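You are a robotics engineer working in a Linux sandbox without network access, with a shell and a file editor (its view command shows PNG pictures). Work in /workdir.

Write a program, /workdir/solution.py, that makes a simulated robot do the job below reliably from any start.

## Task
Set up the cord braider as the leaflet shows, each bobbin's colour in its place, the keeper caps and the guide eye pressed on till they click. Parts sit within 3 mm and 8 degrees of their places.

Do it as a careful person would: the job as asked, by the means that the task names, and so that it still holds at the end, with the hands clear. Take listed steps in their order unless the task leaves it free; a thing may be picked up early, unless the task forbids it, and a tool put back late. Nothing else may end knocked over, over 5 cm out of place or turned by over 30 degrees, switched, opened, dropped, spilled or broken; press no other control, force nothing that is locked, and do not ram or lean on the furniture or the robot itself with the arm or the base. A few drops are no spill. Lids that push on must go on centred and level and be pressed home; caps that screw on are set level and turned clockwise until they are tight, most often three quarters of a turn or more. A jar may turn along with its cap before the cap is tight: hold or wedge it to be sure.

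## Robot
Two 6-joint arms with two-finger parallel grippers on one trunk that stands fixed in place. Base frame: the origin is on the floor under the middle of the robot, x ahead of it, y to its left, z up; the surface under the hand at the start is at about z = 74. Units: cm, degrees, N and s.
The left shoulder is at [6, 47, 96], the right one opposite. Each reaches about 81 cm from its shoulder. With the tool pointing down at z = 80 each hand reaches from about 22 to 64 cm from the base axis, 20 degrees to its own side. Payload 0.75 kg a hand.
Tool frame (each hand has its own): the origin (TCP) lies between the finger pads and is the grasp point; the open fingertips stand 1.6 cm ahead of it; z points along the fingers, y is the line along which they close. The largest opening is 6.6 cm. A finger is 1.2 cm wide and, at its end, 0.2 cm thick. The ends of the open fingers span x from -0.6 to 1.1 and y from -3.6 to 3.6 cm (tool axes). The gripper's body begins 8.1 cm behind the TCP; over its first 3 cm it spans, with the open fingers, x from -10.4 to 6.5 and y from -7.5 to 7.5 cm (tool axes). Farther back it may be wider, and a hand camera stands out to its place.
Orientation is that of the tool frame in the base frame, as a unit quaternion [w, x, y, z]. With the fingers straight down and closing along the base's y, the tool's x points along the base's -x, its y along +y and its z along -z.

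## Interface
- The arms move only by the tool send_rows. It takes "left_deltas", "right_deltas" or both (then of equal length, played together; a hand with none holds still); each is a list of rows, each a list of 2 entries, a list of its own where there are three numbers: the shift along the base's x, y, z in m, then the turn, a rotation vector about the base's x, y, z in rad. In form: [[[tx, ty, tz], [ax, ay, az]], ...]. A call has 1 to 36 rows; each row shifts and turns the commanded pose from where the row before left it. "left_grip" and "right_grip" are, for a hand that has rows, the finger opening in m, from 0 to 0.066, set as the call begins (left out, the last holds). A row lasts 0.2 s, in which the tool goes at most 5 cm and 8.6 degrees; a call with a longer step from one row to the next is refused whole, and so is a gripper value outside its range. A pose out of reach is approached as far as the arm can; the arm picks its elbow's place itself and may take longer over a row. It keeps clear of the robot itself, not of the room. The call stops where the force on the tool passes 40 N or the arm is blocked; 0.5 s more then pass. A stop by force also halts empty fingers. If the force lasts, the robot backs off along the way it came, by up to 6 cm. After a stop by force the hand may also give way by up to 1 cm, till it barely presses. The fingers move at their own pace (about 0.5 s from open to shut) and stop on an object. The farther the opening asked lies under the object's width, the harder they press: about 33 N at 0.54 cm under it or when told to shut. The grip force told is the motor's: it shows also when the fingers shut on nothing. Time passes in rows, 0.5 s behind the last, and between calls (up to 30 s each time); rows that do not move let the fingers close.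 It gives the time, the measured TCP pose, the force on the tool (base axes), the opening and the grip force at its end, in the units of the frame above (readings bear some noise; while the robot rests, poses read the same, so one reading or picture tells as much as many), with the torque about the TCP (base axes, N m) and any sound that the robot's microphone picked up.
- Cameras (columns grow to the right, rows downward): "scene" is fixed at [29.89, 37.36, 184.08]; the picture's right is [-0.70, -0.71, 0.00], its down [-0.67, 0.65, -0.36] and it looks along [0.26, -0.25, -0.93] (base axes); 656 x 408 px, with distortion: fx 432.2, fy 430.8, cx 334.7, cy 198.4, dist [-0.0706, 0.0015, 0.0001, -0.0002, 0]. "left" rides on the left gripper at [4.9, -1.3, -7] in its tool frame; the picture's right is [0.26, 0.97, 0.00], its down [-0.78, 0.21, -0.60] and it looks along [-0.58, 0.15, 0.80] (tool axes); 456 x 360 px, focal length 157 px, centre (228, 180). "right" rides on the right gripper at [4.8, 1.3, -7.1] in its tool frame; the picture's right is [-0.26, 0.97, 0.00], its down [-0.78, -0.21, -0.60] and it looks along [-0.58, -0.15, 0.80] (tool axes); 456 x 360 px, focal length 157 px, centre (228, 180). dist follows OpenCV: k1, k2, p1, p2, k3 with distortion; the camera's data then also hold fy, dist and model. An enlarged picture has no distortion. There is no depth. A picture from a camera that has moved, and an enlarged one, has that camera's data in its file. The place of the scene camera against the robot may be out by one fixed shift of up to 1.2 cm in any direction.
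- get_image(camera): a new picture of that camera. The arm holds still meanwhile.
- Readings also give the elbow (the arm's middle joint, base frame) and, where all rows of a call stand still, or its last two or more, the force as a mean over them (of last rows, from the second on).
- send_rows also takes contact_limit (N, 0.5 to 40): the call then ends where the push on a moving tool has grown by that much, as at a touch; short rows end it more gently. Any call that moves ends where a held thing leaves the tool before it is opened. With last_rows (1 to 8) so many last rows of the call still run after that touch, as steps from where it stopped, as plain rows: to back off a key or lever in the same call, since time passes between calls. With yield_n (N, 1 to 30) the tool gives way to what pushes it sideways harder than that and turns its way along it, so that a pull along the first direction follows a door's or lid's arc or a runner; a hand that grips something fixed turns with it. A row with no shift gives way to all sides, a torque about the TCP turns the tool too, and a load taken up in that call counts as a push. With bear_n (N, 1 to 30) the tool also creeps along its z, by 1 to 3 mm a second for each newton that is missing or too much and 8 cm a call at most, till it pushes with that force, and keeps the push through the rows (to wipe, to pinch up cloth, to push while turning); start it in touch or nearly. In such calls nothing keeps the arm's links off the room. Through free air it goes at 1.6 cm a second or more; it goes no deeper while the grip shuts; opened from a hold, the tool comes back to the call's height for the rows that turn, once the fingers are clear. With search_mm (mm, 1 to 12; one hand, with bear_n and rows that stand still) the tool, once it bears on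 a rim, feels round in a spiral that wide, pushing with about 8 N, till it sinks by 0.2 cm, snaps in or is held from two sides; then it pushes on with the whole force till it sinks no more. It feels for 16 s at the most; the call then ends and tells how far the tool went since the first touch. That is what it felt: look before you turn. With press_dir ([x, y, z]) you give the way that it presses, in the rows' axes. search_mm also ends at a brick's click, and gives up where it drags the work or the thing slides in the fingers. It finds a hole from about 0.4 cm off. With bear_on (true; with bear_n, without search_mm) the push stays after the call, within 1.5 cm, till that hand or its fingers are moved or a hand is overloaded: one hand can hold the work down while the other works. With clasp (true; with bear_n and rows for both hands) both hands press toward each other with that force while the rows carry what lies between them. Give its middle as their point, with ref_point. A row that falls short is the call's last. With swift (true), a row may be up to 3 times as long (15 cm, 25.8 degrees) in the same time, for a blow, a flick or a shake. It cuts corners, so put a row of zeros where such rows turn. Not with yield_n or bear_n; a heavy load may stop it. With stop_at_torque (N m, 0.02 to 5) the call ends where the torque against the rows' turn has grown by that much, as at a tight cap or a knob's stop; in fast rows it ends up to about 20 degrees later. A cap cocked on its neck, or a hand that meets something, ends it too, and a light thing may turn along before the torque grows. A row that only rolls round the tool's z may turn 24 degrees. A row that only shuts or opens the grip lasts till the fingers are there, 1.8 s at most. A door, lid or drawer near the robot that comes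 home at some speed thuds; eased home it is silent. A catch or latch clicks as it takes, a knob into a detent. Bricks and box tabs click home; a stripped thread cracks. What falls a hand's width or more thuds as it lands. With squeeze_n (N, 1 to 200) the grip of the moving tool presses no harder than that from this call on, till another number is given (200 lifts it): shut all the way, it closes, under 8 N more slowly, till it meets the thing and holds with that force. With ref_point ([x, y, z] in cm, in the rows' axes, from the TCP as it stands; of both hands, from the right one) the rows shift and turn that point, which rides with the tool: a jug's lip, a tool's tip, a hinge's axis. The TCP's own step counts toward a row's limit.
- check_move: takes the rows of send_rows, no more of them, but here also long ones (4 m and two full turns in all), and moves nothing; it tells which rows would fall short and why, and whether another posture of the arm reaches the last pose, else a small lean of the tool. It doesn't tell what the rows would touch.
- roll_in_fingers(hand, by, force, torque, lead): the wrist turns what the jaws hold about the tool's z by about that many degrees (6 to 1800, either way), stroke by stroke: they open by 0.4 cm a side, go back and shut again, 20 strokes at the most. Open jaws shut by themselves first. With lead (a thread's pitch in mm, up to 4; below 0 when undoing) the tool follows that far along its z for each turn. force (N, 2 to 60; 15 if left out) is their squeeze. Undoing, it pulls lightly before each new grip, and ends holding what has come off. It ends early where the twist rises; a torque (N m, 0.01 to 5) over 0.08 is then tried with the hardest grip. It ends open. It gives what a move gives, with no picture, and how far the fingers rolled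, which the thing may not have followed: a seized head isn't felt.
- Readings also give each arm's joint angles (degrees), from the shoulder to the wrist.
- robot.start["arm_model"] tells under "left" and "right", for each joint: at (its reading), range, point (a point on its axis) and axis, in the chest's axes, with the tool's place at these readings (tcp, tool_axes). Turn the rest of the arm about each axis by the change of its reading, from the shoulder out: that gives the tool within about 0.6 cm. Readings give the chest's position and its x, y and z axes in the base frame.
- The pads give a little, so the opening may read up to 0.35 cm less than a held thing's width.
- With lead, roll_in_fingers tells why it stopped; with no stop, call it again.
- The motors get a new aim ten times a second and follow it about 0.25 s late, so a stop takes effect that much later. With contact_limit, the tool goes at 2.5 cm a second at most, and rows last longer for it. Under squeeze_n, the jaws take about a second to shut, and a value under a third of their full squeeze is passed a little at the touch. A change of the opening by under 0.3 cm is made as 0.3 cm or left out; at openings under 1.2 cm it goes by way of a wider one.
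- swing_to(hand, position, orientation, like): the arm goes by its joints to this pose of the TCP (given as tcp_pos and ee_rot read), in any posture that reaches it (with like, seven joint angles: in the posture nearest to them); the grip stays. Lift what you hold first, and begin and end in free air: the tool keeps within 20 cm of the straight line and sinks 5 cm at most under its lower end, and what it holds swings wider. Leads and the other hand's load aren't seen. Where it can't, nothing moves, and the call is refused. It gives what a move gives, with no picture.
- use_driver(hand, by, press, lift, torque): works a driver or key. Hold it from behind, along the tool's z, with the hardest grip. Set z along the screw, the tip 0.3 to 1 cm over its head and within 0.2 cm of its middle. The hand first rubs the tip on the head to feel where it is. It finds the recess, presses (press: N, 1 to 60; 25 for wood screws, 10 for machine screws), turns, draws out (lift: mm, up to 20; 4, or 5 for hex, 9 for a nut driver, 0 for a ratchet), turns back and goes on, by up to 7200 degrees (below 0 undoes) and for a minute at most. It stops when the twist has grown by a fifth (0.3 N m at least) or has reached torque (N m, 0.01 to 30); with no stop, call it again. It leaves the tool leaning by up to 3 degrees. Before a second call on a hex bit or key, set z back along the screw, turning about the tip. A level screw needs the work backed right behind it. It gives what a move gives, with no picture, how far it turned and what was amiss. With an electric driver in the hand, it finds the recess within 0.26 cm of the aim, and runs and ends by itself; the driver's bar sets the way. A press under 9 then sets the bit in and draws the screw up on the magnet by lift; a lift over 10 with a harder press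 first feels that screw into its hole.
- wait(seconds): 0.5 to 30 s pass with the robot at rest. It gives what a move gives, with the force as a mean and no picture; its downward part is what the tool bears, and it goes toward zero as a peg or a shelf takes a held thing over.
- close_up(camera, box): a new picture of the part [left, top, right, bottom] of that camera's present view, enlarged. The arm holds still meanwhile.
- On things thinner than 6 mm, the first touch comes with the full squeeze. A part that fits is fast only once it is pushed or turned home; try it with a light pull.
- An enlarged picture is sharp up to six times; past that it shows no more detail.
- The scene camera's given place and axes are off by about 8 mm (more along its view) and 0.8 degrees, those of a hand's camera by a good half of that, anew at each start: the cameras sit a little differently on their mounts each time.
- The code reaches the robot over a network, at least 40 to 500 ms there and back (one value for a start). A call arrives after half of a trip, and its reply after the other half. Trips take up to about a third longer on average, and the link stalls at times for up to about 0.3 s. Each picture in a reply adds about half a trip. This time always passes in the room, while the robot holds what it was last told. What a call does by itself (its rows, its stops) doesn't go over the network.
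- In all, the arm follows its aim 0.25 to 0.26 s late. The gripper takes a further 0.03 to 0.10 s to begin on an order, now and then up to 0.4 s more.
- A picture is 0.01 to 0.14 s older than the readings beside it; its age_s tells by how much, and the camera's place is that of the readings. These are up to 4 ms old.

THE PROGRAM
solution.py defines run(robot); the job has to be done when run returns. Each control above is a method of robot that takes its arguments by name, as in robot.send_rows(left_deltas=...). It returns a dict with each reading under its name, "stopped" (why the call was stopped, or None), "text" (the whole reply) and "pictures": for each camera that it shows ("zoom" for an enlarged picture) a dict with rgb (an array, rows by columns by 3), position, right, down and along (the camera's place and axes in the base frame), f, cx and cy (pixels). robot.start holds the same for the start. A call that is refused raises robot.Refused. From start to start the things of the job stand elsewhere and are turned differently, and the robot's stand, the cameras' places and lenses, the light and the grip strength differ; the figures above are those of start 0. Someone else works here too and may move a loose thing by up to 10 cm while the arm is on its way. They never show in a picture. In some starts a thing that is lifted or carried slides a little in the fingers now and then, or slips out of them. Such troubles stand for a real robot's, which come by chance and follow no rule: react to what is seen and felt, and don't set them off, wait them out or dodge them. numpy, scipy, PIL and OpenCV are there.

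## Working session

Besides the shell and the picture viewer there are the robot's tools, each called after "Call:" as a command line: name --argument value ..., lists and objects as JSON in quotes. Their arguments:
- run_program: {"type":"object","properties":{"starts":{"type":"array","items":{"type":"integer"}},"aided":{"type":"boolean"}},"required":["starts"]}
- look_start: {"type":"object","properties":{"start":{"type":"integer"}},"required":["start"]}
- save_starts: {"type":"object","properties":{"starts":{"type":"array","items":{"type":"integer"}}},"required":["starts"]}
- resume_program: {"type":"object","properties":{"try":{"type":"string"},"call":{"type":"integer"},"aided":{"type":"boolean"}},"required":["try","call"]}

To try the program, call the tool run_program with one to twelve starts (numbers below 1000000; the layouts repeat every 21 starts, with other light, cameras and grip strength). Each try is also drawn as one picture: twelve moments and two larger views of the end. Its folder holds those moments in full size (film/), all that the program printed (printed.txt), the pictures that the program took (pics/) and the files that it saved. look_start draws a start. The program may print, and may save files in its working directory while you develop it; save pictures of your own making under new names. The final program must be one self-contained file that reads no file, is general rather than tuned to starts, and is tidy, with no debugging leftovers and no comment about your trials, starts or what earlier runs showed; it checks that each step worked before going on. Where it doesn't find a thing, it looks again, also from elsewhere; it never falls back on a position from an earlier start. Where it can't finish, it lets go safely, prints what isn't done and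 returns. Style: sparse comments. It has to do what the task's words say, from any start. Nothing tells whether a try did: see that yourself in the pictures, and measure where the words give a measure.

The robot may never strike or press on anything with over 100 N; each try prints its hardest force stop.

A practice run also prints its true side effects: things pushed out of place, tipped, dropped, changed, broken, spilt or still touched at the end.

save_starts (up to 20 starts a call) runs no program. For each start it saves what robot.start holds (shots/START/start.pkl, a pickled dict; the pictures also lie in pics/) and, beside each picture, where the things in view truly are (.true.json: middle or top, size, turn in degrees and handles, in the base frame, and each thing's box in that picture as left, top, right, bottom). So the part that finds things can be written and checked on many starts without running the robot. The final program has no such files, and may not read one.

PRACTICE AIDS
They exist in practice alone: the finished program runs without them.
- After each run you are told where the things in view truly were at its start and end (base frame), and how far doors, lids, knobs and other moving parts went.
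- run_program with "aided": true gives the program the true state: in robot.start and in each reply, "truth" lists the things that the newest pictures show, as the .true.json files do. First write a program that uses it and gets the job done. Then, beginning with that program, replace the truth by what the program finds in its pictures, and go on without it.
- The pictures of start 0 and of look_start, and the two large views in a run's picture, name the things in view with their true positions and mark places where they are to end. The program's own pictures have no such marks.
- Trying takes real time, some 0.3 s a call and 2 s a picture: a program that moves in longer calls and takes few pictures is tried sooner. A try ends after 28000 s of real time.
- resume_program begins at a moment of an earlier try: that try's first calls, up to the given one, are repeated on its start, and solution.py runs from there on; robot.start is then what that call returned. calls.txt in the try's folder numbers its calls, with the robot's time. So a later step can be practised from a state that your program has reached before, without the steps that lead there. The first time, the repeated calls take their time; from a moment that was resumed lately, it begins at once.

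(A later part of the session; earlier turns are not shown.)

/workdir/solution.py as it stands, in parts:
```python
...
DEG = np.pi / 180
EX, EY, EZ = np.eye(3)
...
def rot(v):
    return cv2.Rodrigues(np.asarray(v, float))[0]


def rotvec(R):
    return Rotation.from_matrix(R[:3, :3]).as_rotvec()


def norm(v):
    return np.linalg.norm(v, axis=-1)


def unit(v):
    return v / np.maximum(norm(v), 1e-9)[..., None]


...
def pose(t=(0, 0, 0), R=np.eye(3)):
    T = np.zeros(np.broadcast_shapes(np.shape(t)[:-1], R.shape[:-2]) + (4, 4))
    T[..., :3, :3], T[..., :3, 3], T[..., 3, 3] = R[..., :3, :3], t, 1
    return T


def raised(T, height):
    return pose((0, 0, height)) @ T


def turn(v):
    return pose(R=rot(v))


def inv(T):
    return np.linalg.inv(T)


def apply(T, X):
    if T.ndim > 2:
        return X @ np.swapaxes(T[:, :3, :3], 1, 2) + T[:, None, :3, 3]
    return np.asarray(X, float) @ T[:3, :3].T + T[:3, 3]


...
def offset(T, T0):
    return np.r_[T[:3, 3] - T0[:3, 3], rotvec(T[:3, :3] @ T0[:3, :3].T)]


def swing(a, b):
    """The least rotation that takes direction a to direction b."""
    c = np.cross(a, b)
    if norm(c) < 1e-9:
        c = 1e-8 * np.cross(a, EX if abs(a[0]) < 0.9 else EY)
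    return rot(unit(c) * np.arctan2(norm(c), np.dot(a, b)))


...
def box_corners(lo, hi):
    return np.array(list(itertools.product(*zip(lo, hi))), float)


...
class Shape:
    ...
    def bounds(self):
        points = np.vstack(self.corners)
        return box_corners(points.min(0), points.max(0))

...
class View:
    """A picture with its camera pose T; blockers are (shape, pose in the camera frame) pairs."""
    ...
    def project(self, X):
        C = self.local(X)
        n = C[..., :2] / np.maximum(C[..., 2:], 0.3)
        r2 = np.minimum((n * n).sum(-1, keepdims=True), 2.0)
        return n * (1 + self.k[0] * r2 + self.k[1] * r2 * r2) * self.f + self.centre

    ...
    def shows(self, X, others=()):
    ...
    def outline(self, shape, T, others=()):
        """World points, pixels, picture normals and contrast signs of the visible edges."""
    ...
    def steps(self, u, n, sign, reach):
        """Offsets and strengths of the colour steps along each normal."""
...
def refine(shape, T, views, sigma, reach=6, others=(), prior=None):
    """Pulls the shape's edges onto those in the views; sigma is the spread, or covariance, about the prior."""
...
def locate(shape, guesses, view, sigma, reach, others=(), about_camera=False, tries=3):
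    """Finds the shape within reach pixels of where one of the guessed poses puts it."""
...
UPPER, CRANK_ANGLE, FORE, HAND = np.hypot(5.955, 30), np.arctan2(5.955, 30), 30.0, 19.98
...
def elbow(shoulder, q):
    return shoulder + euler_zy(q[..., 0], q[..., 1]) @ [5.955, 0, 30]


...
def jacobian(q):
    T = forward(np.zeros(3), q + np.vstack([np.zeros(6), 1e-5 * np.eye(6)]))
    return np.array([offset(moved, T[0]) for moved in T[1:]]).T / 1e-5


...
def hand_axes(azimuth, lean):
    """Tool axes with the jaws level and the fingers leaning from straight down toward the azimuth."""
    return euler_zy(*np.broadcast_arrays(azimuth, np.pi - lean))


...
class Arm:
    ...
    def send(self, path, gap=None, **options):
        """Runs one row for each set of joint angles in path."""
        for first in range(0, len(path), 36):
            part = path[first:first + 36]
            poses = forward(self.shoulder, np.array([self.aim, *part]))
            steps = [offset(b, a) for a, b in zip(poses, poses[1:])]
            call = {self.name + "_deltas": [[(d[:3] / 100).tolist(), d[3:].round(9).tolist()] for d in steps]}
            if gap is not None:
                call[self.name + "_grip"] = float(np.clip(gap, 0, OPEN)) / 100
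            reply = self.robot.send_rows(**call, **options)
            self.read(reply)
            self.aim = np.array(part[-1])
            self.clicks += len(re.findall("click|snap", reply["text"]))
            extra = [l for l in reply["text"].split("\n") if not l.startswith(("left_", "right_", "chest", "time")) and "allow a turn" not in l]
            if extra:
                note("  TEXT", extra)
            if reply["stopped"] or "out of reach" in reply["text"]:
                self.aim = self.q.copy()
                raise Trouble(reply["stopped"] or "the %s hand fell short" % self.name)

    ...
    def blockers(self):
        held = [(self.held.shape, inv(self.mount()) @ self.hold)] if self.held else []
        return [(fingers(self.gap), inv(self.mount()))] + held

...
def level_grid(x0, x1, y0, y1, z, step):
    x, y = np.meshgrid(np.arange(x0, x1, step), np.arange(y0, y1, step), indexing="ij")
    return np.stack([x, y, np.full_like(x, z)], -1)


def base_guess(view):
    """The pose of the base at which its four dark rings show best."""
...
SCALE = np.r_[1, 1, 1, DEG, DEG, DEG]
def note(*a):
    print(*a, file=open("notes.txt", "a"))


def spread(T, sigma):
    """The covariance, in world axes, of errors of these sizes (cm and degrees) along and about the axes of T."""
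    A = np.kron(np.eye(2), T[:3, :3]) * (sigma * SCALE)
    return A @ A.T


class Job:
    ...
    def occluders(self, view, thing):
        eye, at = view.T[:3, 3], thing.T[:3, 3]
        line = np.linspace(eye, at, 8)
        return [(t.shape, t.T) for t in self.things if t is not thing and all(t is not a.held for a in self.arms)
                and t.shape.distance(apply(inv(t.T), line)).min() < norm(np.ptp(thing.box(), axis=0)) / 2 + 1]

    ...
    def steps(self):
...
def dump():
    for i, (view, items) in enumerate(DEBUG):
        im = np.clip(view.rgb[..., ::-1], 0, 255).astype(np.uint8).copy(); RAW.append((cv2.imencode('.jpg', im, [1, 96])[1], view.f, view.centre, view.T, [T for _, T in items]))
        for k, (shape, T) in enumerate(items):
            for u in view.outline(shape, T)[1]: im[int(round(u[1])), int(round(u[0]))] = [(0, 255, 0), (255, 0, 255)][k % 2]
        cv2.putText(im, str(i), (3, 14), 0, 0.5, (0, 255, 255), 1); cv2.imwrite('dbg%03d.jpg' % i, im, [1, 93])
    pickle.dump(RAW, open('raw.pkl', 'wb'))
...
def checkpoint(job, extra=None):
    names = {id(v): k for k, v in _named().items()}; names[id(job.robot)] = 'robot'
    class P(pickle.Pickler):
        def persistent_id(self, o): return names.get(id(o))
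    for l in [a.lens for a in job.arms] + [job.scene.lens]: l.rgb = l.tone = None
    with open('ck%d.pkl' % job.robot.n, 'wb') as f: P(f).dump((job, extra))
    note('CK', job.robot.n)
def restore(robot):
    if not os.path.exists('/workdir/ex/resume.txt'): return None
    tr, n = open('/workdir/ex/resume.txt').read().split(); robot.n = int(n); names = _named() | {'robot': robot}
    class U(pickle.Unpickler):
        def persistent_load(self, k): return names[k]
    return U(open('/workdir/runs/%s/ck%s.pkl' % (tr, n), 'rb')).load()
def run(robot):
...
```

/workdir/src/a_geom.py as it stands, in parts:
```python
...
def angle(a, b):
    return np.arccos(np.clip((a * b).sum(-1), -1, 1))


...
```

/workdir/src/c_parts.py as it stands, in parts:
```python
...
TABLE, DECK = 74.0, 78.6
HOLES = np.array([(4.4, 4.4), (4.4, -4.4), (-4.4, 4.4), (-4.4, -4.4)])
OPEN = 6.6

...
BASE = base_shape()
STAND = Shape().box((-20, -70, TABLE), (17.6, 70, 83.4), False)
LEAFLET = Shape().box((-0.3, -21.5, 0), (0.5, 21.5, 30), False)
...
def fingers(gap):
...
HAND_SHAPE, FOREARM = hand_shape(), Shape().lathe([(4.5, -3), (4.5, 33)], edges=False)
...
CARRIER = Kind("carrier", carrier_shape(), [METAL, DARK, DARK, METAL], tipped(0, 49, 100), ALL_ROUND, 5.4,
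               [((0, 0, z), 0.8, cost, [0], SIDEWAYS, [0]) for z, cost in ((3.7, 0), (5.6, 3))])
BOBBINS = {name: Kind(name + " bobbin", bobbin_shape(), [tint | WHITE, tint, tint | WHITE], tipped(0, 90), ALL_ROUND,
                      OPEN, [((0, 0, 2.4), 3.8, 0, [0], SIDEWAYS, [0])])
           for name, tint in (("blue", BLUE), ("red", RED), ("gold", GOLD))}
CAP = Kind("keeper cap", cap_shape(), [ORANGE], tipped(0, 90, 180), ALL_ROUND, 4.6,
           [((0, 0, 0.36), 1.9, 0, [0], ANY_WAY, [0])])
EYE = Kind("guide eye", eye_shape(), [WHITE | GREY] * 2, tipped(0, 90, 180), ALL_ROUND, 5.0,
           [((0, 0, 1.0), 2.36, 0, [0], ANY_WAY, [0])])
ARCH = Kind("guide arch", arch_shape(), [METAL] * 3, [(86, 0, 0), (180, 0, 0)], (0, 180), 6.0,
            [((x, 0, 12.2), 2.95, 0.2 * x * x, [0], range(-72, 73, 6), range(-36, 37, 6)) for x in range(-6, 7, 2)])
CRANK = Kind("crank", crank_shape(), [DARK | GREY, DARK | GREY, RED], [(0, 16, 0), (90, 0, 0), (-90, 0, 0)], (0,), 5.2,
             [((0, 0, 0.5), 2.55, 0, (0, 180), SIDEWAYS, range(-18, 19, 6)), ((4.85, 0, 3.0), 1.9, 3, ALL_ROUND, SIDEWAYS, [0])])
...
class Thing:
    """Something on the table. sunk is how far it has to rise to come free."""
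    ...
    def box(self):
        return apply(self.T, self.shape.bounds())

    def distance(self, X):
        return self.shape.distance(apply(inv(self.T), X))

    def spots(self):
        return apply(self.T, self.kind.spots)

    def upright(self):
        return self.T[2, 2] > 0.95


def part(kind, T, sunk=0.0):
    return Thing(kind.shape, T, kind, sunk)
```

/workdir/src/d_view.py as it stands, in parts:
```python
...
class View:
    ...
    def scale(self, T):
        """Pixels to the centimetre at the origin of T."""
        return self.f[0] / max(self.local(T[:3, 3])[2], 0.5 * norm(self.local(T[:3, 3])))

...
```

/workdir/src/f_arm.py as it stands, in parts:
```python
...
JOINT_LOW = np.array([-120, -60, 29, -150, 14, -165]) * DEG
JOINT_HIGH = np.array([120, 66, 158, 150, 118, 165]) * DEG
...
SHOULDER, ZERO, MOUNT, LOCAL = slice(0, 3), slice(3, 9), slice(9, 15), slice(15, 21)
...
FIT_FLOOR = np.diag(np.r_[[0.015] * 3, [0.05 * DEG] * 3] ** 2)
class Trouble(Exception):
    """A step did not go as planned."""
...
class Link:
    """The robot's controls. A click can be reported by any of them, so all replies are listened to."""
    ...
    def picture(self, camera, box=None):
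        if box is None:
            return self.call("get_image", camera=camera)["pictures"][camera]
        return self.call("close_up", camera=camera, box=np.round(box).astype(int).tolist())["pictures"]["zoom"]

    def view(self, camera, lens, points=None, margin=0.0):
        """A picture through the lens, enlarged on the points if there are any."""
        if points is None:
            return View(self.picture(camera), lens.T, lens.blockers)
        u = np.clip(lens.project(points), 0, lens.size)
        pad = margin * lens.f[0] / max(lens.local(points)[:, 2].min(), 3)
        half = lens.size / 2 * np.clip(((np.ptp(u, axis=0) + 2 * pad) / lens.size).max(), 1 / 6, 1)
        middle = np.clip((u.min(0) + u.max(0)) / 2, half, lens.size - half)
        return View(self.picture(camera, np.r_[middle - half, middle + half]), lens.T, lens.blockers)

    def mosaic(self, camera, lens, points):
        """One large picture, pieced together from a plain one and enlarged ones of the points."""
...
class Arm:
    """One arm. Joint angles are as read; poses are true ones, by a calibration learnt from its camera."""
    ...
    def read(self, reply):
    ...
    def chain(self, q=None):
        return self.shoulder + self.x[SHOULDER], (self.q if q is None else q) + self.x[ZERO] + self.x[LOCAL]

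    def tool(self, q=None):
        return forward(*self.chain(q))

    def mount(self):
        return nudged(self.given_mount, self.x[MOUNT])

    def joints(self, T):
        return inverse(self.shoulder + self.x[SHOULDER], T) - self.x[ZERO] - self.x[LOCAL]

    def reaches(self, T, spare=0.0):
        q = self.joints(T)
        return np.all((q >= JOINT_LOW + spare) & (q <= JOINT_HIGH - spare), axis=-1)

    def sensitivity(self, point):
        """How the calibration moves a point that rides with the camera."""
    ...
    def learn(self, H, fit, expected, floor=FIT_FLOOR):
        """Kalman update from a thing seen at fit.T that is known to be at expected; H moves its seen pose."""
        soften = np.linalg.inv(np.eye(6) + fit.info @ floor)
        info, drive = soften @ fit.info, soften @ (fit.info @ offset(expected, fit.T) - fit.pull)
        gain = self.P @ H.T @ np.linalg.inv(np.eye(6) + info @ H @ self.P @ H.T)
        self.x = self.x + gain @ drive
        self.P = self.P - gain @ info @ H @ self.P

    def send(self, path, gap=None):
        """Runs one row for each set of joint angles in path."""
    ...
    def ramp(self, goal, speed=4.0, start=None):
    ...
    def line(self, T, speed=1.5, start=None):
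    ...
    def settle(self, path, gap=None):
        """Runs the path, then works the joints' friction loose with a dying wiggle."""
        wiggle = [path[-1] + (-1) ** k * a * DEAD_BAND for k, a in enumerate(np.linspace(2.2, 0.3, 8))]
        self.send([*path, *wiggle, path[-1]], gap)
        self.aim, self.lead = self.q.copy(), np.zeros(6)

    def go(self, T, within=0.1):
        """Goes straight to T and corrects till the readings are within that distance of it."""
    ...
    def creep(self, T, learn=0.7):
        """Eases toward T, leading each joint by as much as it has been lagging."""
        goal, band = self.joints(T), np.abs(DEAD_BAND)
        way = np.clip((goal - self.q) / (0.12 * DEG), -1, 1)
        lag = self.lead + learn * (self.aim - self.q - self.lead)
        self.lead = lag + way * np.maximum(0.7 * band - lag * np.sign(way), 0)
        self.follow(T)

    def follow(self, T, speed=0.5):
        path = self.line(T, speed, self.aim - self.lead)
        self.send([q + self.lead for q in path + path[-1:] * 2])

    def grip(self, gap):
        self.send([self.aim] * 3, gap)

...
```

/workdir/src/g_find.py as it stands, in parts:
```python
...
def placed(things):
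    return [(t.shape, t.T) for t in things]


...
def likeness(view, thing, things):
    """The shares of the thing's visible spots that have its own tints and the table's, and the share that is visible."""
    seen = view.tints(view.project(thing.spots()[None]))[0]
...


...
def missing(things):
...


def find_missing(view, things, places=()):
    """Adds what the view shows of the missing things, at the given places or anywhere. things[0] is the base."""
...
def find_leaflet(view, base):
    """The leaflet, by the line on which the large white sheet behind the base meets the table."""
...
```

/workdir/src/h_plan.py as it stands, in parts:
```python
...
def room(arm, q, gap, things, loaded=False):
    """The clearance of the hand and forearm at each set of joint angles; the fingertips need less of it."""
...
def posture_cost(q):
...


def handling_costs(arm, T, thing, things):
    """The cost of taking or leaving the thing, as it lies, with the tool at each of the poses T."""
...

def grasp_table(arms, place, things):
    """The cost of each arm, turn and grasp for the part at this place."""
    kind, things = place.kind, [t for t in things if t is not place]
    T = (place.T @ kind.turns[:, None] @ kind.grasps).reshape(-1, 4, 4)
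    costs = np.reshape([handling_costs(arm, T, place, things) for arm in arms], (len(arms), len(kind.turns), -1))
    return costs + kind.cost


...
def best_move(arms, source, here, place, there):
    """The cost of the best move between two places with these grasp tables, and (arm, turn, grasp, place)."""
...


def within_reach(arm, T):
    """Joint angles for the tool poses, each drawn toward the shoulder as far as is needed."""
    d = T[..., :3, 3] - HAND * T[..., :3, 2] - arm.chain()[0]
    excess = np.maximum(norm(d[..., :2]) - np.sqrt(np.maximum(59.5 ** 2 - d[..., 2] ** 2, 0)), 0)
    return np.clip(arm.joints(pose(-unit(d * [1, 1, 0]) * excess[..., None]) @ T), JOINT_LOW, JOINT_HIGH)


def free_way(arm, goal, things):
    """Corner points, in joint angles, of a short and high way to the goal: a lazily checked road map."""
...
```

```bash
cd /workdir; python - <<'E'
s=open('src/f_arm.py').read()
s=s.replace("""        return View(self.picture(camera, np.r_[middle - half, middle + half]), lens.T, lens.blockers)
""","""        view = View(self.picture(camera, np.r_[middle - half, middle + half]), lens.T, lens.blockers)
        view.table = lens.table
        return view
""")
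s=s.replace("""    def reaches(self, T, spare=0.0):
        q = self.joints(T)
        return np.all((q >= JOINT_LOW + spare) & (q <= JOINT_HIGH - spare), axis=-1)
""","""    def reaches(self, T):
        q = self.joints(T)
        return np.all((q >= JOINT_LOW) & (q <= JOINT_HIGH), axis=-1)
""")
open('src/f_arm.py','w').write(s)
s=open('src/h_plan.py').read()
old=s[s.index("def grasp_table("):s.index("def within_reach(")]
new='''def best_move(here, there):
    """The cost of the best move between places with these tables of costs by arm, turn and grasp, and its index."""
    total = here + there.min(1, keepdims=True)
    return total.min() + 5, np.unravel_index(total.argmin(), total.shape)


def best_route(tables, ends):
    """The cheapest series of moves (arm, turn, grasp, place) from the first place to one of the ends, and its cost."""
    moves = [[best_move(here, there) for there in tables] for here in tables]
    costs, before = dijkstra(np.array([[m[0] for m in row] for row in moves]), indices=0, return_predecessors=True)
    place = min(ends, key=lambda end: costs[end])
    cost, route = costs[place], []
    while before[place] >= 0:
        route.insert(0, (*moves[before[place]][place][1], place))
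        place = before[place]
    return cost, route


'''
s=s.replace(old,new)
open('src/h_plan.py','w').write(s)
E
cat > src/i_cell.py <<'E'
# ---------------------------------------------------------------- moving about and looking

class Workcell:
    """The arms, the cameras and what they have found.

    The world's frame is the one in which the fixed camera sees the deck level and at its known height.
    """

    def __init__(self, robot):
        self.link = Link(robot)
        self.arms = [Arm(self.link, "left"), Arm(self.link, "right")]
        self.lens = View(robot.start["pictures"]["scene"])
        self.base, self.things = None, []

    def other(self, arm):
        return self.arms[arm is self.arms[0]]

    def stand(self):
        return Thing(STAND, pose(np.mean([arm.x[SHOULDER] for arm in self.arms], 0)))

    def around(self, arm):
        """What the arm has to keep clear of."""
        other = self.other(arm)
        T, bend = other.tool(), elbow(*other.chain())
        forearm = pose(bend, swing(EZ, T[:3, 3] - HAND * T[:3, 2] - bend))
        load = [Thing(other.held.shape, T @ other.hold)] if other.held else []
        return self.things + [self.stand(), Thing(HAND_SHAPE, T), Thing(FOREARM, forearm)] + load

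    def travel(self, arm, goal, settle=True):
        """Takes the arm to these joint angles by a free way."""
        if not np.isfinite(goal).all():
            raise Trouble("a pose is out of the %s arm's reach" % arm.name)
        path = [arm.aim]
        for corner in free_way(arm, goal, self.around(arm)):
            path += arm.ramp(corner, start=path[-1]) + [corner]
        (arm.settle if settle else arm.send)(path[1:])

    def park(self, *arms):
        for arm in arms:
            T = pose((25, 62 * arm.side, 105), hand_axes(0.6 * arm.side, 0))
            if norm(offset(T, arm.tool())[:3]) > 4:
                self.travel(arm, arm.joints(T), settle=False)

    def vantages(self, arm, target, distances, floor=TABLE):
        """Joint angles at which the hand's camera has the target just beyond the fingertips, at one of the distances."""
        azimuth, lean, far = np.reshape(np.meshgrid(np.arange(0, 360, 10), np.arange(-10, 60, 6), distances), (3, -1))
        R, M = hand_axes(azimuth * DEG, lean * DEG), arm.mount()
        T = pose(target - (R @ unit(M[:3, 2] - 0.25 * M[:3, 1])) * far[:, None] - R @ M[:3, 3], R)
        q = arm.joints(T[arm.reaches(T) & (T[:, 2, 3] > floor)])
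        q = q[posture_cost(q) < 2.5]
        return q[room(arm, q, OPEN, self.around(arm)) > 2.5] if len(q) else q

    def find_base(self):
        guess = base_guess(self.link.view("scene", self.lens))
        view = self.link.view("scene", self.lens, apply(guess, [(x, y, 0) for x in (-9, 9) for y in (-18, 11)]), 1.5)
        sigma = spread([1.5, 1.5, 1.2, 1, 1, 5])
        fit = refine(BASE, locate(BASE, guess, view, sigma, 20).T, [view], sigma, 4, prior=guess)
        if fit.share < 0.5:
            raise Trouble("the base does not show")
        eye = self.lens.T[:3, 3]
        level = pose(eye, swing(fit.T[:3, 2], EZ)) @ pose(-eye)
        level[2, 3] += DECK - (level @ fit.T)[2, 3]
        self.lens.T = level @ self.lens.T
        self.base = Thing(BASE, level @ fit.T)
        self.things = [self.base]

    def survey(self, places=()):
        """Looks for the missing things with the fixed camera, and returns its picture."""
        view = self.link.mosaic("scene", self.lens, level_grid(18, 80, -66, 62, TABLE, 3).reshape(-1, 3))
        if not any(t.shape is LEAFLET for t in self.things):
            self.things += find_leaflet(view, self.base.T)
        find_missing(view, self.things, places)
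        shown(view, self.things)  #D
        return view

    def inspect(self, points, places=()):
        """Looks for the missing things with a hand's camera from where it sees the most of the points."""
        middle, options = points.mean(0), []
        near = placed(t for t in self.things if t.distance(middle) < 20)
        for arm in self.arms:
            q = self.vantages(arm, middle, (22, 27, 33, 42), 91)
            for one in q[::len(q) // 40 + 1]:
                lens = arm.lens(one)
                ray = middle - lens.T[:3, 3]
                options.append((lens.shows(points, near).mean() - norm(ray) / 100 - 0.3 * unit(ray)[2], arm, one))
        if not options:
            return None
        _, arm, q = max(options, key=lambda option: option[0])
        self.travel(arm, q)
        view = self.link.mosaic(arm.name, arm.lens(), np.vstack([points + d for d in box_corners([-4] * 3, [4] * 3)]))
        find_missing(view, self.things, places)
        shown(view, self.things)  #D
        self.park(arm)
        return view

    def confirm(self, thing):
        """Takes a second look, from a hand, at a part that seems not to stand upright."""
        self.things.remove(thing)
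        count = len(self.things)
        self.inspect(thing.spots())
        if not any(t.kind is thing.kind for t in self.things[count:]):
            self.things.append(thing)

    def search(self, view, places):
        """Looks from the hands wherever the view does not show bare table, till nothing is missing."""
        cells = level_grid(21, 77, -65, 61, TABLE + 0.6, 1.5).reshape(-1, 3)
        cells = cells[np.min([norm(cells - arm.shoulder) for arm in self.arms], 0) < 79]
        tints = view.tints(view.project(cells[None]))[0]
        hidden = ~view.shows(cells, placed(self.things))
        paints = np.bitwise_or.reduce([0] + [paint for kind in missing(self.things) for paint in kind.paints])
        weights = np.where(hidden, 1.0, 3 * (tints & paints > 0) + 0.05)
        for _ in range(7):
            weights *= np.min([t.distance(cells) for t in self.things], 0) > 0.6
            weights *= ~LEAFLET_SHADE(self.things, cells)
            if not missing(self.things) or not weights.any():
                return
            middle = cells[np.argmax([weights @ (norm(cells - cell) < 7) * (w > 0) for cell, w in zip(cells, weights)])]
            near = (norm(cells - middle) < 12) & (weights > 0)
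            view = self.inspect(cells[near & (weights >= weights[near].mean() / 2)], places)
            weights[near] *= 0.5 * ~view.shows(cells[near], placed(self.things)) if view else 0

    def moved(self):
        """The things that the fixed camera no longer sees where they were."""
        view, gone = self.link.view("scene", self.lens), []
        for thing in (t for t in self.things if t.kind):
            _, bare, visible = likeness(view, thing, self.things)
            if bare * visible > 0.5:
                zoom = self.link.view("scene", self.lens, thing.box(), 2)
                fit = locate(thing.shape, thing.T, zoom, spread([0.6, 0.6, 0.2, 1, 1, 3]), int(zoom.scale(thing.T)))
                note("  moved?", thing.kind.name, thing.T[:3, 3], bare, visible, fit.share)  #D
                gone += [thing] * (fit.share < 0.55)
        return gone

    def sight_fingers(self, arm):
        """Corrects the camera's place on the hand from a picture of the fingers."""
        T, shape = arm.tool(), copy.copy(fingers(arm.gap))
        view = arm.view(apply(T, [(x, y, z) for x, z in ((0, 1.6), (1, -1)) for y in (-3.6, 3.6)]), 0.5)
        view.blockers, shape.hulls = [], []
        guesses = [pose(d * view.T[:3, 2]) @ T for d in np.arange(-7, 8) * 0.15]
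        fit = locate(shape, guesses, view, spread([0.4] * 3 + [0.3] * 3, T), 35)
        note(" fingers %.2f" % fit.share)  #D
        if fit.share > 0.7:
            H = np.zeros((6, 21))
            H[:, MOUNT] = arm.sensitivity(fit.T[:3, 3])[:, MOUNT]
            arm.learn(H, fit, T)
        return fit.share > 0.7

    def sight_base(self, arm, view=None):
        """Corrects the arm's calibration from a picture of the base."""
        B, H = self.base.T, arm.sensitivity(self.base.T[:3, 3])
        doubt = H @ arm.P @ H.T
        error = np.sqrt(np.diag(doubt)[:3].max())
        view = view or arm.view(apply(B, [(x, y, 0) for x in (-9, 9) for y in (-17, 11)]), 1 + error)
        reach = int(np.clip(3 * error * view.scale(B), 9, 70))
        fit = locate(BASE, B, view, 2 * doubt + 100 * FIT_FLOOR, reach, occluders(view, self.base, self.things))
        note(" base %.2f %d" % (fit.share, fit.count), offset(fit.T, B) / SCALE)  #D
        good = fit.share > 0.55 and fit.count > 60
        if good:
            arm.learn(arm.sensitivity(fit.T[:3, 3]), fit, B)
        return good

    def calibrate(self, arm):
        used, seen, fingers_seen = [], 0, False
        for distances in ((34, 38), (26, 30, 34), (22, 26, 30), (22, 26, 30), (30, 38), (30, 38)):
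            q = self.vantages(arm, self.base.T[:3, 3], distances, 92 if seen else 96)
            if len(q) and not (seen >= 3 and fingers_seen):
                novelty = np.min([norm((q - u) * [2, 2, 2, 1, 1, 0.5]) for u in used], 0) if used else 0
                used.append(q[np.argmax(novelty - 0.3 * posture_cost(q))])
                self.travel(arm, used[-1])
                fingers_seen = fingers_seen or self.sight_fingers(arm)
                seen += self.sight_base(arm)
        if not seen:
            raise Trouble("the %s hand's camera does not find the base" % arm.name)
        self.park(arm)

    def sight(self, arm, thing, T, doubt):
        """Where the hand's camera finds the thing, within doubt of the pose T; None if it does not."""
        view = arm.view(apply(T, thing.shape.bounds()), doubt + 0.5)
        ahead = unit((T[:3, 3] - view.T[:3, 3]) * [1, 1, 0])
        guesses = [pose(d * ahead) @ T for d in np.arange(-int(doubt), int(doubt) + 1)]
        sigma = spread([doubt, doubt, 0.4, 1, 1, 5] if thing.upright() else [doubt, doubt, 0.4, 3, 3, 6])
        shift = pose(T[:3, 3] - thing.T[:3, 3])
        others = [(shape, shift @ P) for shape, P in occluders(view, thing, self.things)]
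        fit = locate(thing.shape, guesses, view, sigma, int(max(doubt * view.scale(T), 10)), others)
        own = likeness(view, part(thing.kind, fit.T), [t for t in self.things if t is not thing])[0]
        note(" sight #%d %.2f %d own %.2f" % (len(DEBUG), fit.share, fit.count, own), offset(fit.T, T) / SCALE)  #D
        DEBUG.append((view, [(thing.shape, fit.T)]))  #D
        return fit.T if fit.share > 0.5 and own > 0.4 else None

    def sight_held(self, arm, observer=None):
        """Finds how the part sits in the fingers, with the observer's help if there is one."""
        shape, T = arm.held.shape, arm.tool()
        views = [arm.view(apply(T @ arm.hold, shape.bounds()), 0.8)]
        views[0].blockers.pop()
        sigma = spread([0.3, 0.1, 0.3, 2, 5, 2], T)
        fit = locate(shape, T @ arm.hold, views[0], sigma, 16)
        if fit.share < 0.6:
            guesses = [T @ turn(a * DEG * EY) @ arm.hold for a in range(-30, 31, 6)]
            fit = max(fit, locate(shape, guesses, views[0], 4 * sigma, 45, tries=6), key=lambda f: f.share)
        if observer:
            views.append(observer.view(np.vstack([apply(fit.T, shape.bounds()), self.base.box()])))
            self.sight_base(observer, views[1])
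            views[1].T = observer.lens().T
            views[1].blockers.append((fingers(arm.gap), inv(views[1].T) @ T))
            others = occluders(views[1], Thing(shape, fit.T), self.things)
            fit = refine(shape, fit.T, views, sigma + spread([0.2] * 3 + [0] * 3), 12, others)
        note(" held #%d %.2f %d" % (len(DEBUG), fit.share, fit.count), offset(inv(T) @ fit.T, arm.hold) / SCALE, "gap", arm.gap)  #D
        DEBUG.extend((v, [(shape, fit.T)]) for v in views)  #D
        if fit.share > 0.5:
            arm.hold = inv(T) @ fit.T
        return fit.share > 0.5

    def observe(self, observer, place):
        """Brings the free hand to where its camera sees the legs of the arch from the side."""
        target = place.T[:3, 3] + 6 * EZ
        q = self.vantages(observer, target, (20, 24, 28, 33, 38, 45))
        if len(q) == 0:
            return None
        ray = target - (observer.tool(q) @ observer.mount())[:, :3, 3]
        cost = posture_cost(q) + norm(ray) / 8 + 3 * np.abs(unit(ray) @ place.T[:3, 0]) + 8 * (unit(ray)[:, 2] + 0.45) ** 2
        self.travel(observer, q[cost.argmin()])
        return observer


E
python - <<'E'
s=open('/workdir/src/i_cell.py').read()
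s=s.replace("""            weights *= ~LEAFLET_SHADE(self.things, cells)
""","")
s=s.replace("""        tints = view.tints(view.project(cells[None]))[0]
""","""        for leaflet in (t for t in self.things if t.shape is LEAFLET):
            cells = cells[leaflet.distance(cells + 1.5 * EZ * np.arange(20)[:, None, None]).min(0) > 1]
        tints = view.tints(view.project(cells[None]))[0]
""")
open('/workdir/src/i_cell.py','w').write(s)
E
cat > src/j_skill.py <<'E'
# ---------------------------------------------------------------- taking, fitting and pressing

STIFFNESS = np.array([160, 190, 600, 15, 75, 10]) * 100.0
SECOND_TRIES = 0.15 * np.array([(0, 0, 0), (0, 0, 0), (0, 0, 0), (1, 0, 0), (-1, 0, 0), (0, 1, 0), (0, -1, 0)])


def aligned(place, hold, near):
    """The tool pose, near the given one, that puts a part held like this at the place."""
    if not place.kind.turned:
        return max(place.T @ place.kind.turns @ inv(hold), key=lambda T: np.trace(T[:3, :3].T @ near[:3, :3]))
    R = swing(near[:3, :3] @ hold[:3, 2], place.T[:3, 2]) @ near[:3, :3]
    return pose(place.T[:3, 3] - R @ hold[:3, 3], R)


def misfit(T, place):
    """How far a part at T is beside and above the place, and by how many degrees it is turned from it."""
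    turned = angle(T[:3, 2], place.T[:3, 2])
    if not place.kind.turned:
        turned = min(norm(rotvec(inv(T) @ P)) for P in place.T @ place.kind.turns)
    return norm((T - place.T)[:2, 3]), (T - place.T)[2, 3], turned / DEG


def started(thing, place):
    """Whether the part already sits on or in its place, though maybe not home."""
    beside, above, turned = misfit(thing.T, place)
    return thing.kind is place.kind and beside < 0.5 and turned < 7 and above < place.sunk - 0.2


class Handler(Workcell):
    """Moves one part at a time."""

    def __init__(self, robot):
        super().__init__(robot)
        self.attempt, self.failures = None, []

    def costs(self, arm, T, place, things):
        """The handling costs of the tool poses, raised near those at which something went wrong before."""
        cost = handling_costs(arm, T, place, [t for t in things if t is not place] + [self.stand()])
        for P in (P for who, P in self.failures if who is arm):
            cost += 6 * (norm((T - P)[:, :3, 3]) < 3) * ((T[:, :3, :3] * P[:3, :3]).sum((1, 2)) > 2.85)
        return cost

    def take(self, arm, thing, grasp, width):
        """Closes the fingers on the part; grasp is the tool's pose in the part's frame."""
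        self.park(self.other(arm))
        arm.grip(thing.kind.opening)
        seen = thing.T
        self.attempt = arm, seen @ grasp
        self.travel(arm, within_reach(arm, raised(seen @ grasp, 6)))
        for doubt, height, within in ((2.2, 2.5, 0.5), (0.6, 0.8, 0.3), (0.4, 0, 0.14)):
            if height > 2 and (gone := self.moved()):
                self.things, self.attempt = [t for t in self.things if t not in gone], None
                raise Trouble("the %s has been moved" % gone[0].kind.name)
            seen = self.sight(arm, thing, seen, doubt)
            if seen is None:
                self.things.remove(thing)
                raise Trouble("the %s is not where it was" % thing.kind.name)
            arm.go(raised(seen @ grasp, height), within)
        note(" at grasp", offset(arm.tool(), seen @ grasp) / SCALE)  #D
        hold = inv(arm.tool()) @ seen
        hold[1, 3] = inv(grasp)[1, 3]
        self.things.remove(thing)
        arm.grip(0)
        note(" gap", arm.gap, width)  #D
        if not -0.55 < arm.gap - width < 0.3:
            arm.grip(thing.kind.opening)
            raise Trouble("the fingers did not close on the %s" % thing.kind.name)
        arm.held, arm.hold = thing, hold

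    def lift(self, arm):
        arm.creep(raised(arm.tool(), arm.held.sunk + 2.5))
        if not self.sight_held(arm) and not self.sight_held(arm):
            raise Trouble("the %s does not show in the fingers" % arm.held.kind.name)

    def line_up(self, arm, place, goal, observer):
        """Hovers over the place till the pictures agree, and returns the tool pose at which the part is home."""
        for _ in range(3):
            if place.sunk:
                self.sight_base(arm)
            aim = copy.copy(place)
            if place.kind is EYE and place.sunk:
                arch = next(t for t in self.things if t.kind is ARCH)
                seen = self.sight(arm, arch, arch.T, 0.5)
                if seen is None:
                    raise Trouble("the arch does not show")
                aim.T = seen @ pose(EYE_SEAT)
            self.sight_held(arm, observer)
            goal = aligned(aim, arm.hold, goal)
            miss = offset(raised(goal, place.sunk + 2), arm.tool())
            arm.settle(arm.line(raised(goal, place.sunk + 2)))
            if norm(miss[:2]) < 0.5 and norm(miss[3:]) < 2 * DEG:
                break
        return goal

    def enter(self, arm, goal, depth):
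        """Eases the part down; whether it has gone in, or has stopped on the rim."""
        for height in (1.4, 0.9, 0.5, 0.3, 0.3):
            arm.creep(raised(goal, depth + height))
            state("creep", arm, goal)  #D
            if height < 0.6 and norm(offset(arm.tool(), goal)[:2]) < 0.12:
                break
        arm.creep(raised(goal, max(depth - 0.9, -0.3)), 0.5)
        state("enter", arm, goal)  #D
        return not depth or offset(arm.tool(), goal)[2] < depth - 0.3

    def press(self, arm, goal):
        """Pushes straight down, harder and harder, till there is a click."""
        clicks, start, J, trim = self.link.clicks, arm.aim.copy(), jacobian(arm.q), 0
        for force in np.arange(3, 64, 3):
            trim = trim + 0.5 * np.linalg.solve(J, offset(goal, arm.tool()) * [1, 1, 0, 1, 1, 1])
            arm.send([start - force * J[2] / STIFFNESS + trim] * 3)
            state("press %d" % force, arm, goal)  #D
            if self.link.clicks > clicks or arm.force[2] > 33:
                break
        arm.send(arm.ramp(start, 1.0))

    def bring(self, arm, place):
        """Carries the held part to the place and starts it in; returns the tool pose at which it is home."""
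        T = place.T @ place.kind.turns @ inv(arm.hold)
        cost = self.costs(arm, T, place, self.things)
        if not np.isfinite(cost.min()):
            raise Trouble("the %s cannot be brought to its place as it is held" % place.kind.name)
        goal = T[cost.argmin()]
        self.attempt = arm, goal
        self.travel(arm, arm.joints(raised(goal, place.sunk + 2.3)))
        observer = self.observe(self.other(arm), place) if place.kind is ARCH else None
        for shift in SECOND_TRIES:
            goal = pose(shift) @ self.line_up(arm, place, goal, observer)
            if self.enter(arm, goal, place.sunk):
                return goal
            arm.settle(arm.line(raised(goal, place.sunk + 2)))
        raise Trouble("the %s does not go in" % place.kind.name)

    def leave(self, arm, place, goal):
        """Pushes the part home and lets go; whether it then sits as it should."""
        thing, snaps, clicks = arm.held, place.kind in (CAP, EYE) and place.sunk, self.link.clicks
        arm.follow(raised(goal, -0.5))
        state("home", arm, goal)  #D
        if snaps and self.link.clicks == clicks or offset(arm.tool(), goal)[2] > 0.3 and place.sunk:
            self.press(arm, goal)
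        arm.follow(raised(goal, 0.2))
        state("relaxed", arm, goal)  #D
        thing.T, thing.sunk, arm.held = place.T, place.sunk, None
        self.things.append(thing)
        arm.grip(thing.kind.opening)
        arm.settle(arm.line(raised(arm.tool(), min(place.sunk + 2.5, 4))))
        if place.sunk:
            self.sight_base(arm)
        seen = self.sight(arm, thing, place.T, 0.6)
        if snaps and self.link.clicks > clicks:
            return True
        if seen is None:
            self.things.remove(thing)
            raise Trouble("the %s is not where it was put" % thing.kind.name)
        beside, above, turned = misfit(seen, place)
        if place.sunk and beside < 0.4 and above < 0.3 and turned < 6:
            return not snaps
        thing.T = seen
        return not place.sunk


E
cat > src/k_job.py <<'E'
# ---------------------------------------------------------------- the job

FAIR, MOST_TROUBLES, MOST_MOVES = 30, 24, 70


def leaflet_steps(B):
    """The places of the parts on the base at B, step by step."""
    return [[part(CARRIER, B @ pose((*hole, -1.6)), 1.6) for hole in HOLES],
            [part(BOBBINS[colour], B @ pose((*hole, 1.6)), 6.3) for hole, colour in zip(HOLES, ("blue", "red", "red", "gold"))],
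            [part(CAP, B @ pose((*hole, 6.8)), 1.1) for hole in HOLES],
            [part(ARCH, B @ pose((0, 0, 0.1), rot(-np.pi / 2 * EZ)), 3.0)],
            [part(EYE, B @ pose((0, 0, 0.1)) @ pose(EYE_SEAT), 0.8)],
            [part(CRANK, B @ pose((0, -16.4, -0.5), rot(np.pi * EZ)), 2.05)]]


class Job(Handler):
    def __init__(self, robot):
        super().__init__(robot)
        self.steps, self.fitted = [], {}

    def open_steps(self):
        return list(filter(None, ([goal for goal in step if goal not in self.fitted] for step in self.steps)))

    def parts_for(self, goals):
        return [t for t in self.things if t not in self.fitted.values() and any(t.kind is g.kind for g in goals)]

    def table(self, place, things):
        """The cost of handling the part at this place, by arm, turn and grasp."""
        kind = place.kind
        T = (place.T @ kind.turns[:, None] @ kind.grasps).reshape(-1, 4, 4)
        return np.reshape([self.costs(arm, T, place, things) for arm in self.arms], (2, len(kind.turns), -1)) + kind.cost

    def spare_places(self, thing):
        """Where the part can wait for a new grasp."""
        kind, things = thing.kind, [t for t in self.things if t is not thing]
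        places = [goal for goal in self.steps[0] if kind is CARRIER and goal not in self.fitted]
        if kind is CRANK and len(self.open_steps()) == 1:
            places += [part(CRANK, g.T @ turn(k * np.pi / 2 * EZ), g.sunk) for g in self.steps[-1] for k in (1, 2, 3)]
        rests = kind.rests[:1] if kind.turned and kind is not CARRIER else []
        if kind.turned and not thing.upright():
            rests += [turn(a * DEG * EZ) @ T for T in kind.rests if abs(T[2, 2]) < 0.3 for a in range(0, 360, 60)]
        X = level_grid(26, 46, -30, 31, TABLE, 1.5).reshape(-1, 3)
        clear = np.min([t.distance(X + 0.8 * EZ) for t in things], 0)
        far = np.max([norm((X - arm.shoulder)[:, :2]) for arm in self.arms], 0)
        cost = np.maximum(far, 57) - 3 * np.minimum(clear, 8) + np.where(clear < 3.5, np.inf, 0)
        for _ in range(3 if len(rests) < 2 else 2):
            if np.isfinite(cost.min()):
                spot = X[cost.argmin()]
                places += [part(kind, pose(spot - apply(T, kind.spots).mean(0) * [1, 1, 0]) @ T) for T in rests]
                cost[norm(X - spot) < 7] = np.inf
        return places

    def route(self, thing, goal=None, without=None):
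        """The cost and the moves that bring the part to the goal, or else out of the way."""
        things = [t for t in self.things if t is not thing and t is not without]

        def table(place):
            taken = any(t.loose and t not in self.fitted.values() and t.distance(place.spots()).min() < 0 for t in things)
            return self.table(place, things) + (np.inf if taken else 0 if place.upright() else 3)

        places = [thing] + [goal] * bool(goal)
        tables = [self.table(thing, things)] + [table(place) for place in places[1:]]
        if not goal or best_move(*tables)[0] > 12 + tables[0].min() + tables[1].min():
            places += [place for place in self.spare_places(thing) if place is not goal]
            tables += [table(place) for place in places[len(tables):]]
        ends = [1] if goal else [i for i, p in enumerate(places) if not p.sunk and norm((p.T - thing.T)[:2, 3]) > 5]
        cost, moves = best_route(tables, ends) if ends else (np.inf, [])
        return cost, thing, [(self.arms[arm], k, grasp, places[place]) for arm, k, grasp, place in moves]

    def rescue(self, steps):
        """A route out of the way for a part of a later step that the earlier steps would wall in."""
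        for i, goals in enumerate(steps):
            earlier = sum(steps[:i], [])
            then = [t for t in self.things if t not in self.parts_for(earlier)] + earlier
            for thing in self.parts_for(goals) if earlier else []:
                if self.base.distance(thing.T[:3, 3]) < 16 and (later := self.table(thing, then).min()) > 16:
                    if self.table(thing, self.things).min() < later - 6 and (route := self.route(thing))[0] < 10 + later:
                        return route
        return None

    def next_route(self, goals):
        """The route for the part that would be hardest to fit later, or for one that stands in its way."""
        parts = self.parts_for(goals)
        if not parts:
            raise Trouble("the %s is not to be found" % goals[0].kind.name)
        rest = [t for t in self.things if t not in parts]

        def direct(extra):
            here, there = ([self.table(p, rest + extra) for p in places] for places in (parts, goals))
            return np.array([[0 if started(t, g) else min(best_move(a, b)[0], 60) if t.kind is g.kind else 1000
                              for t, a in zip(parts, here)] for g, b in zip(goals, there)])

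        now, later = direct([]), direct(goals)
        pairs = sorted(zip(*linear_sum_assignment(now)), key=lambda pair: -later[pair] - now[pair])
        pairs = [pair for pair in dict.fromkeys(pairs + list(np.ndindex(now.shape))) if now[pair] < 1000]
        routes = []
        for i, j in pairs:
            routes.append(self.route(parts[j], goals[i]))
            if routes[-1][0] < FAIR:
                return routes[-1]
        best = min(routes, key=lambda route: route[0])
        for (i, j), blocker in itertools.product(pairs[:len(goals)], self.parts_for(sum(self.open_steps(), []))):
            if blocker is not parts[j] and min(blocker.distance(p.T[:3, 3]) for p in (parts[j], goals[i])) < 14:
                if self.route(parts[j], goals[i], blocker)[0] < min(best[0] - 12, 2 * FAIR):
                    if (aside := self.route(blocker))[0] < best[0]:
                        return aside
        if not np.isfinite(best[0]):
            raise Trouble("no hand can bring the %s to its place" % goals[0].kind.name)
        return best

    def move(self, thing, moves):
        for arm, k, grasp, place in moves:
            kind = thing.kind
            note(arm.name, kind.name, thing.T[:3, 3], "->", place.T[:3, 3], "lean %.0f" % (angle((thing.T @ kind.turns[k] @ kind.grasps[grasp])[:3, 2], -EZ) / DEG), "t", self.link.time)  #D
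            self.take(arm, thing, kind.turns[k] @ kind.grasps[grasp], kind.width[grasp])
            if started(thing, place):
                goal = aligned(place, arm.hold, arm.tool())
            else:
                self.lift(arm)
                goal = self.bring(arm, place)
            if not self.leave(arm, place, goal):
                raise Trouble("the %s is not home" % kind.name)
        if any(place in step for step in self.steps):
            self.fitted[place] = thing

    def back_off(self, arm):
        """Raises the hand out of whatever it is in or near."""
        height = 2.5 + (arm.held.kind.size / 2 if arm.held else 1.5)
        if room(arm, arm.q[None], arm.gap, self.things, bool(arm.held))[0] < 2:
            arm.settle(arm.ramp(within_reach(arm, raised(arm.tool(), min(height, 8))), 1.5))

    def set_down(self, arm):
        """Leaves the held part at a spare place, or else where it came from."""
        origin = copy.copy(arm.held)
        for place in sorted(self.spare_places(origin) + [origin], key=lambda place: not place.upright()):
            if arm.held and all(not t.loose or t.distance(place.spots()).min() > 0 for t in self.things):
                try:
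                    self.leave(arm, place, self.bring(arm, place))
                except Trouble as trouble:
                    self.regain(trouble)

    def regain(self, trouble):
        note("TROUBLE", trouble, "t", self.link.time)  #D
        self.failures += [self.attempt] * (self.attempt is not None)
        self.attempt = None
        for arm in self.arms:
            if isinstance(trouble, Lost) and arm.held:
                arm.held, opening = None, arm.held.kind.opening
                arm.grip(opening)
            self.back_off(arm)

    def clear_hands(self):
        for arm in self.arms:
            if arm.held:
                self.set_down(arm)
            if arm.held:
                raise Trouble("there is nowhere to leave the %s" % arm.held.kind.name)
        self.park(*self.arms)

    def take_stock(self):
        """Brings what is known of the things up to date."""
        self.clear_hands()
        if not self.steps:
            self.find_base()
            self.survey()
            for arm in self.arms:
                self.calibrate(arm)
            self.steps, known = leaflet_steps(self.base.T), []
        else:
            gone = self.moved()
            known = self.things = [t for t in self.things if t not in gone or t in self.fitted.values()]
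            known = list(known)
        if not known or missing(self.things):
            places = [goal for goal in sum(self.open_steps()[:1], [])]
            view = self.survey(places)
            for thing in [t for t in self.things if t.loose and t not in known and not t.upright()]:
                self.confirm(thing)
            self.search(view, places)

    def check(self):
        """Forgets the fitted parts whose colours the fixed camera does not see in their places."""
        self.park(*self.arms)
        view = self.link.view("scene", self.lens, np.vstack([t.box() for t in self.fitted.values()]), 1)
        for goal, thing in list(self.fitted.items()):
            own, _, visible = likeness(view, thing, self.things)
            note("check", thing.kind.name, "%.2f %.2f" % (own, visible))  #D
            if visible > 0.4 and own < 0.3:
                self.things.remove(self.fitted.pop(goal))
        if self.open_steps():
            raise Trouble("the %s is no longer in its place" % self.open_steps()[0][0].kind.name)

    def assemble(self):
        for _ in range(MOST_MOVES):
            checkpoint(self)  #D
            if not (steps := self.open_steps()):
                return self.check()
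            cost, thing, moves = self.rescue(steps) or self.next_route(steps[0])
            note("cost %.1f" % cost)  #D
            self.move(thing, moves)
        raise Trouble("the moves do not bring the job on")

    def finish(self):
        """Does the job, starting afresh after each trouble; returns the last trouble if it cannot be done."""
        trouble = None
        for _ in range(MOST_TROUBLES):
            try:
                if trouble:
                    self.regain(trouble)
                self.take_stock()
                return self.assemble()
            except Trouble as latest:
                trouble = latest
        return trouble


def run(robot):
    job = Job(robot)
    trouble = job.finish()
    if trouble:
        left = [goal.kind.name for step in job.open_steps() for goal in step] or ["everything"]
        print("Stopped: %s. Not done: %s." % (trouble, ", ".join(left)))
    else:
        print("The braider is set up.")
E
sed -i 's/^OPEN = 6.6$/EYE_SEAT, OPEN = (0, 0, 12.9), 6.6/' src/c_parts.py
cat > ex/xcommon.py <<'E'


# ---------------------------------------------------------------- development hooks
import pickle, os, traceback
np.set_printoptions(suppress=True, precision=2, linewidth=200)
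DEBUG, RAW, LOGS, SHOWN, COUNT = [], [], [], [], [0]
Link.time = 0
def note(*a): print(*a, file=open("notes.txt", "a"))
def state(tag, arm, goal):
    d = offset(arm.tool(), goal)
    note("  ", tag, d[:3], "rot %.1f" % (norm(d[3:]) / DEG), "aim", offset(arm.tool(arm.aim), arm.tool())[:3], "F", arm.force, "gap", arm.gap)
def heard(reply):
    COUNT[0] += 1; Link.time = reply.get("time_s", Link.time)
    extra = [l for l in reply["text"].split("\n") if not l.startswith(("left_", "right_", "chest", "time")) and "allow a turn" not in l and "picture" not in l.lower() and l.strip()]
    if extra: note("  TEXT", str(extra)[:300])
    if len(DEBUG) > len(RAW): dump()
def overlay(view, items):
    im = np.clip(view.rgb[..., ::-1], 0, 255).astype(np.uint8).copy()
    for k, (shape, T) in enumerate(items):
        for u in view.outline(shape, T)[1]: im[int(round(u[1])), int(round(u[0]))] = [(0, 255, 0), (255, 0, 255), (255, 255, 0)][k % 3]
    return im
def shown(view, things):
    n = len(SHOWN); SHOWN.append(0)
    cv2.imwrite('look%d.jpg' % n, overlay(view, placed(things)), [1, 85]); cv2.imwrite('rawlook%d.jpg' % n, view.rgb[..., ::-1].astype(np.uint8), [1, 97])
    pickle.dump((view.f, view.T, things[0].T), open('rawlook%d.pkl' % n, 'wb'))
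    note("LOOK", n, "missing", [k.name for k in missing(things)], "tipped", [(t.kind.name, t.T[:3, 3], round(t.T[2, 2], 2)) for t in things if t.loose and not t.upright()], "t", Link.time)
def dump():
    for i in range(len(RAW), len(DEBUG)):
        view, items = DEBUG[i]; DEBUG[i] = None
        RAW.append((cv2.imencode('.jpg', np.clip(view.rgb[..., ::-1], 0, 255).astype(np.uint8), [1, 96])[1], view.f, view.centre, view.T, [T for _, T in items]))
        im = overlay(view, items); cv2.putText(im, str(i), (3, 14), 0, 0.5, (0, 255, 255), 1); cv2.imwrite('dbg%03d.jpg' % i, im, [1, 93])
def _named():
    kinds = {k: v for k, v in globals().items() if isinstance(v, Kind)} | {'B' + k: v for k, v in BOBBINS.items()}
    return kinds | {'S' + k: v.shape for k, v in kinds.items()} | {k: v for k, v in globals().items() if isinstance(v, Shape) or (isinstance(v, type) and v.__module__ == __name__)}
def checkpoint(job):
    names = {id(v): k for k, v in _named().items()}; names[id(job.link.robot)] = 'robot'
    class P(pickle.Pickler):
        def persistent_id(self, o): return names.get(id(o))
    for l in [a.first_view for a in job.arms] + [job.lens]: l.rgb = l.tone = None
    with open('ck%d.pkl' % COUNT[0], 'wb') as f: P(f).dump(job)
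    note('CK', COUNT[0])
def load(path, robot=None):
    names = _named() | {'robot': robot}
    class U(pickle.Unpickler):
        def persistent_load(self, k): return names[k]
    return U(open(path, 'rb')).load()
_run = run
def run(robot):
    try:
        if os.path.exists('/workdir/ex/resume.txt'):
            tr, n = open('/workdir/ex/resume.txt').read().split(); COUNT[0] = int(n)
            job = load('/workdir/runs/%s/ck%s.pkl' % (tr, n), robot); stock, first = job.take_stock, [1]
            def once():
                del job.take_stock
            job.take_stock = once
            print(job.finish())
        else: _run(robot)
    except Exception: note(traceback.format_exc()); raise
    finally:
        dump(); pickle.dump(RAW, open('raw.pkl', 'wb'))
        print(''.join(l for l in open('notes.txt') if l.startswith('TROUBLE'))[:900])
E
cat > build.sh <<'E'
#!/bin/bash
# build.sh: debug build; build.sh final: without the lines marked #D and the hooks
cd /workdir
if [ "$1" = final ]; then cat src/*.py | grep -v '  #D$' > solution.py; else cat src/*.py ex/xcommon.py "$@" > solution.py; fi
python -m pyflakes solution.py 2>/dev/null; python -c "compile(open('solution.py').read(),'s','exec')"
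E
rm -f ex/resume.txt; ./build.sh; wc solution.py; python -m pyflakes --version
```

```text
 1792 11345 88304 solution.py
python3.13: No module named pyflakes
```

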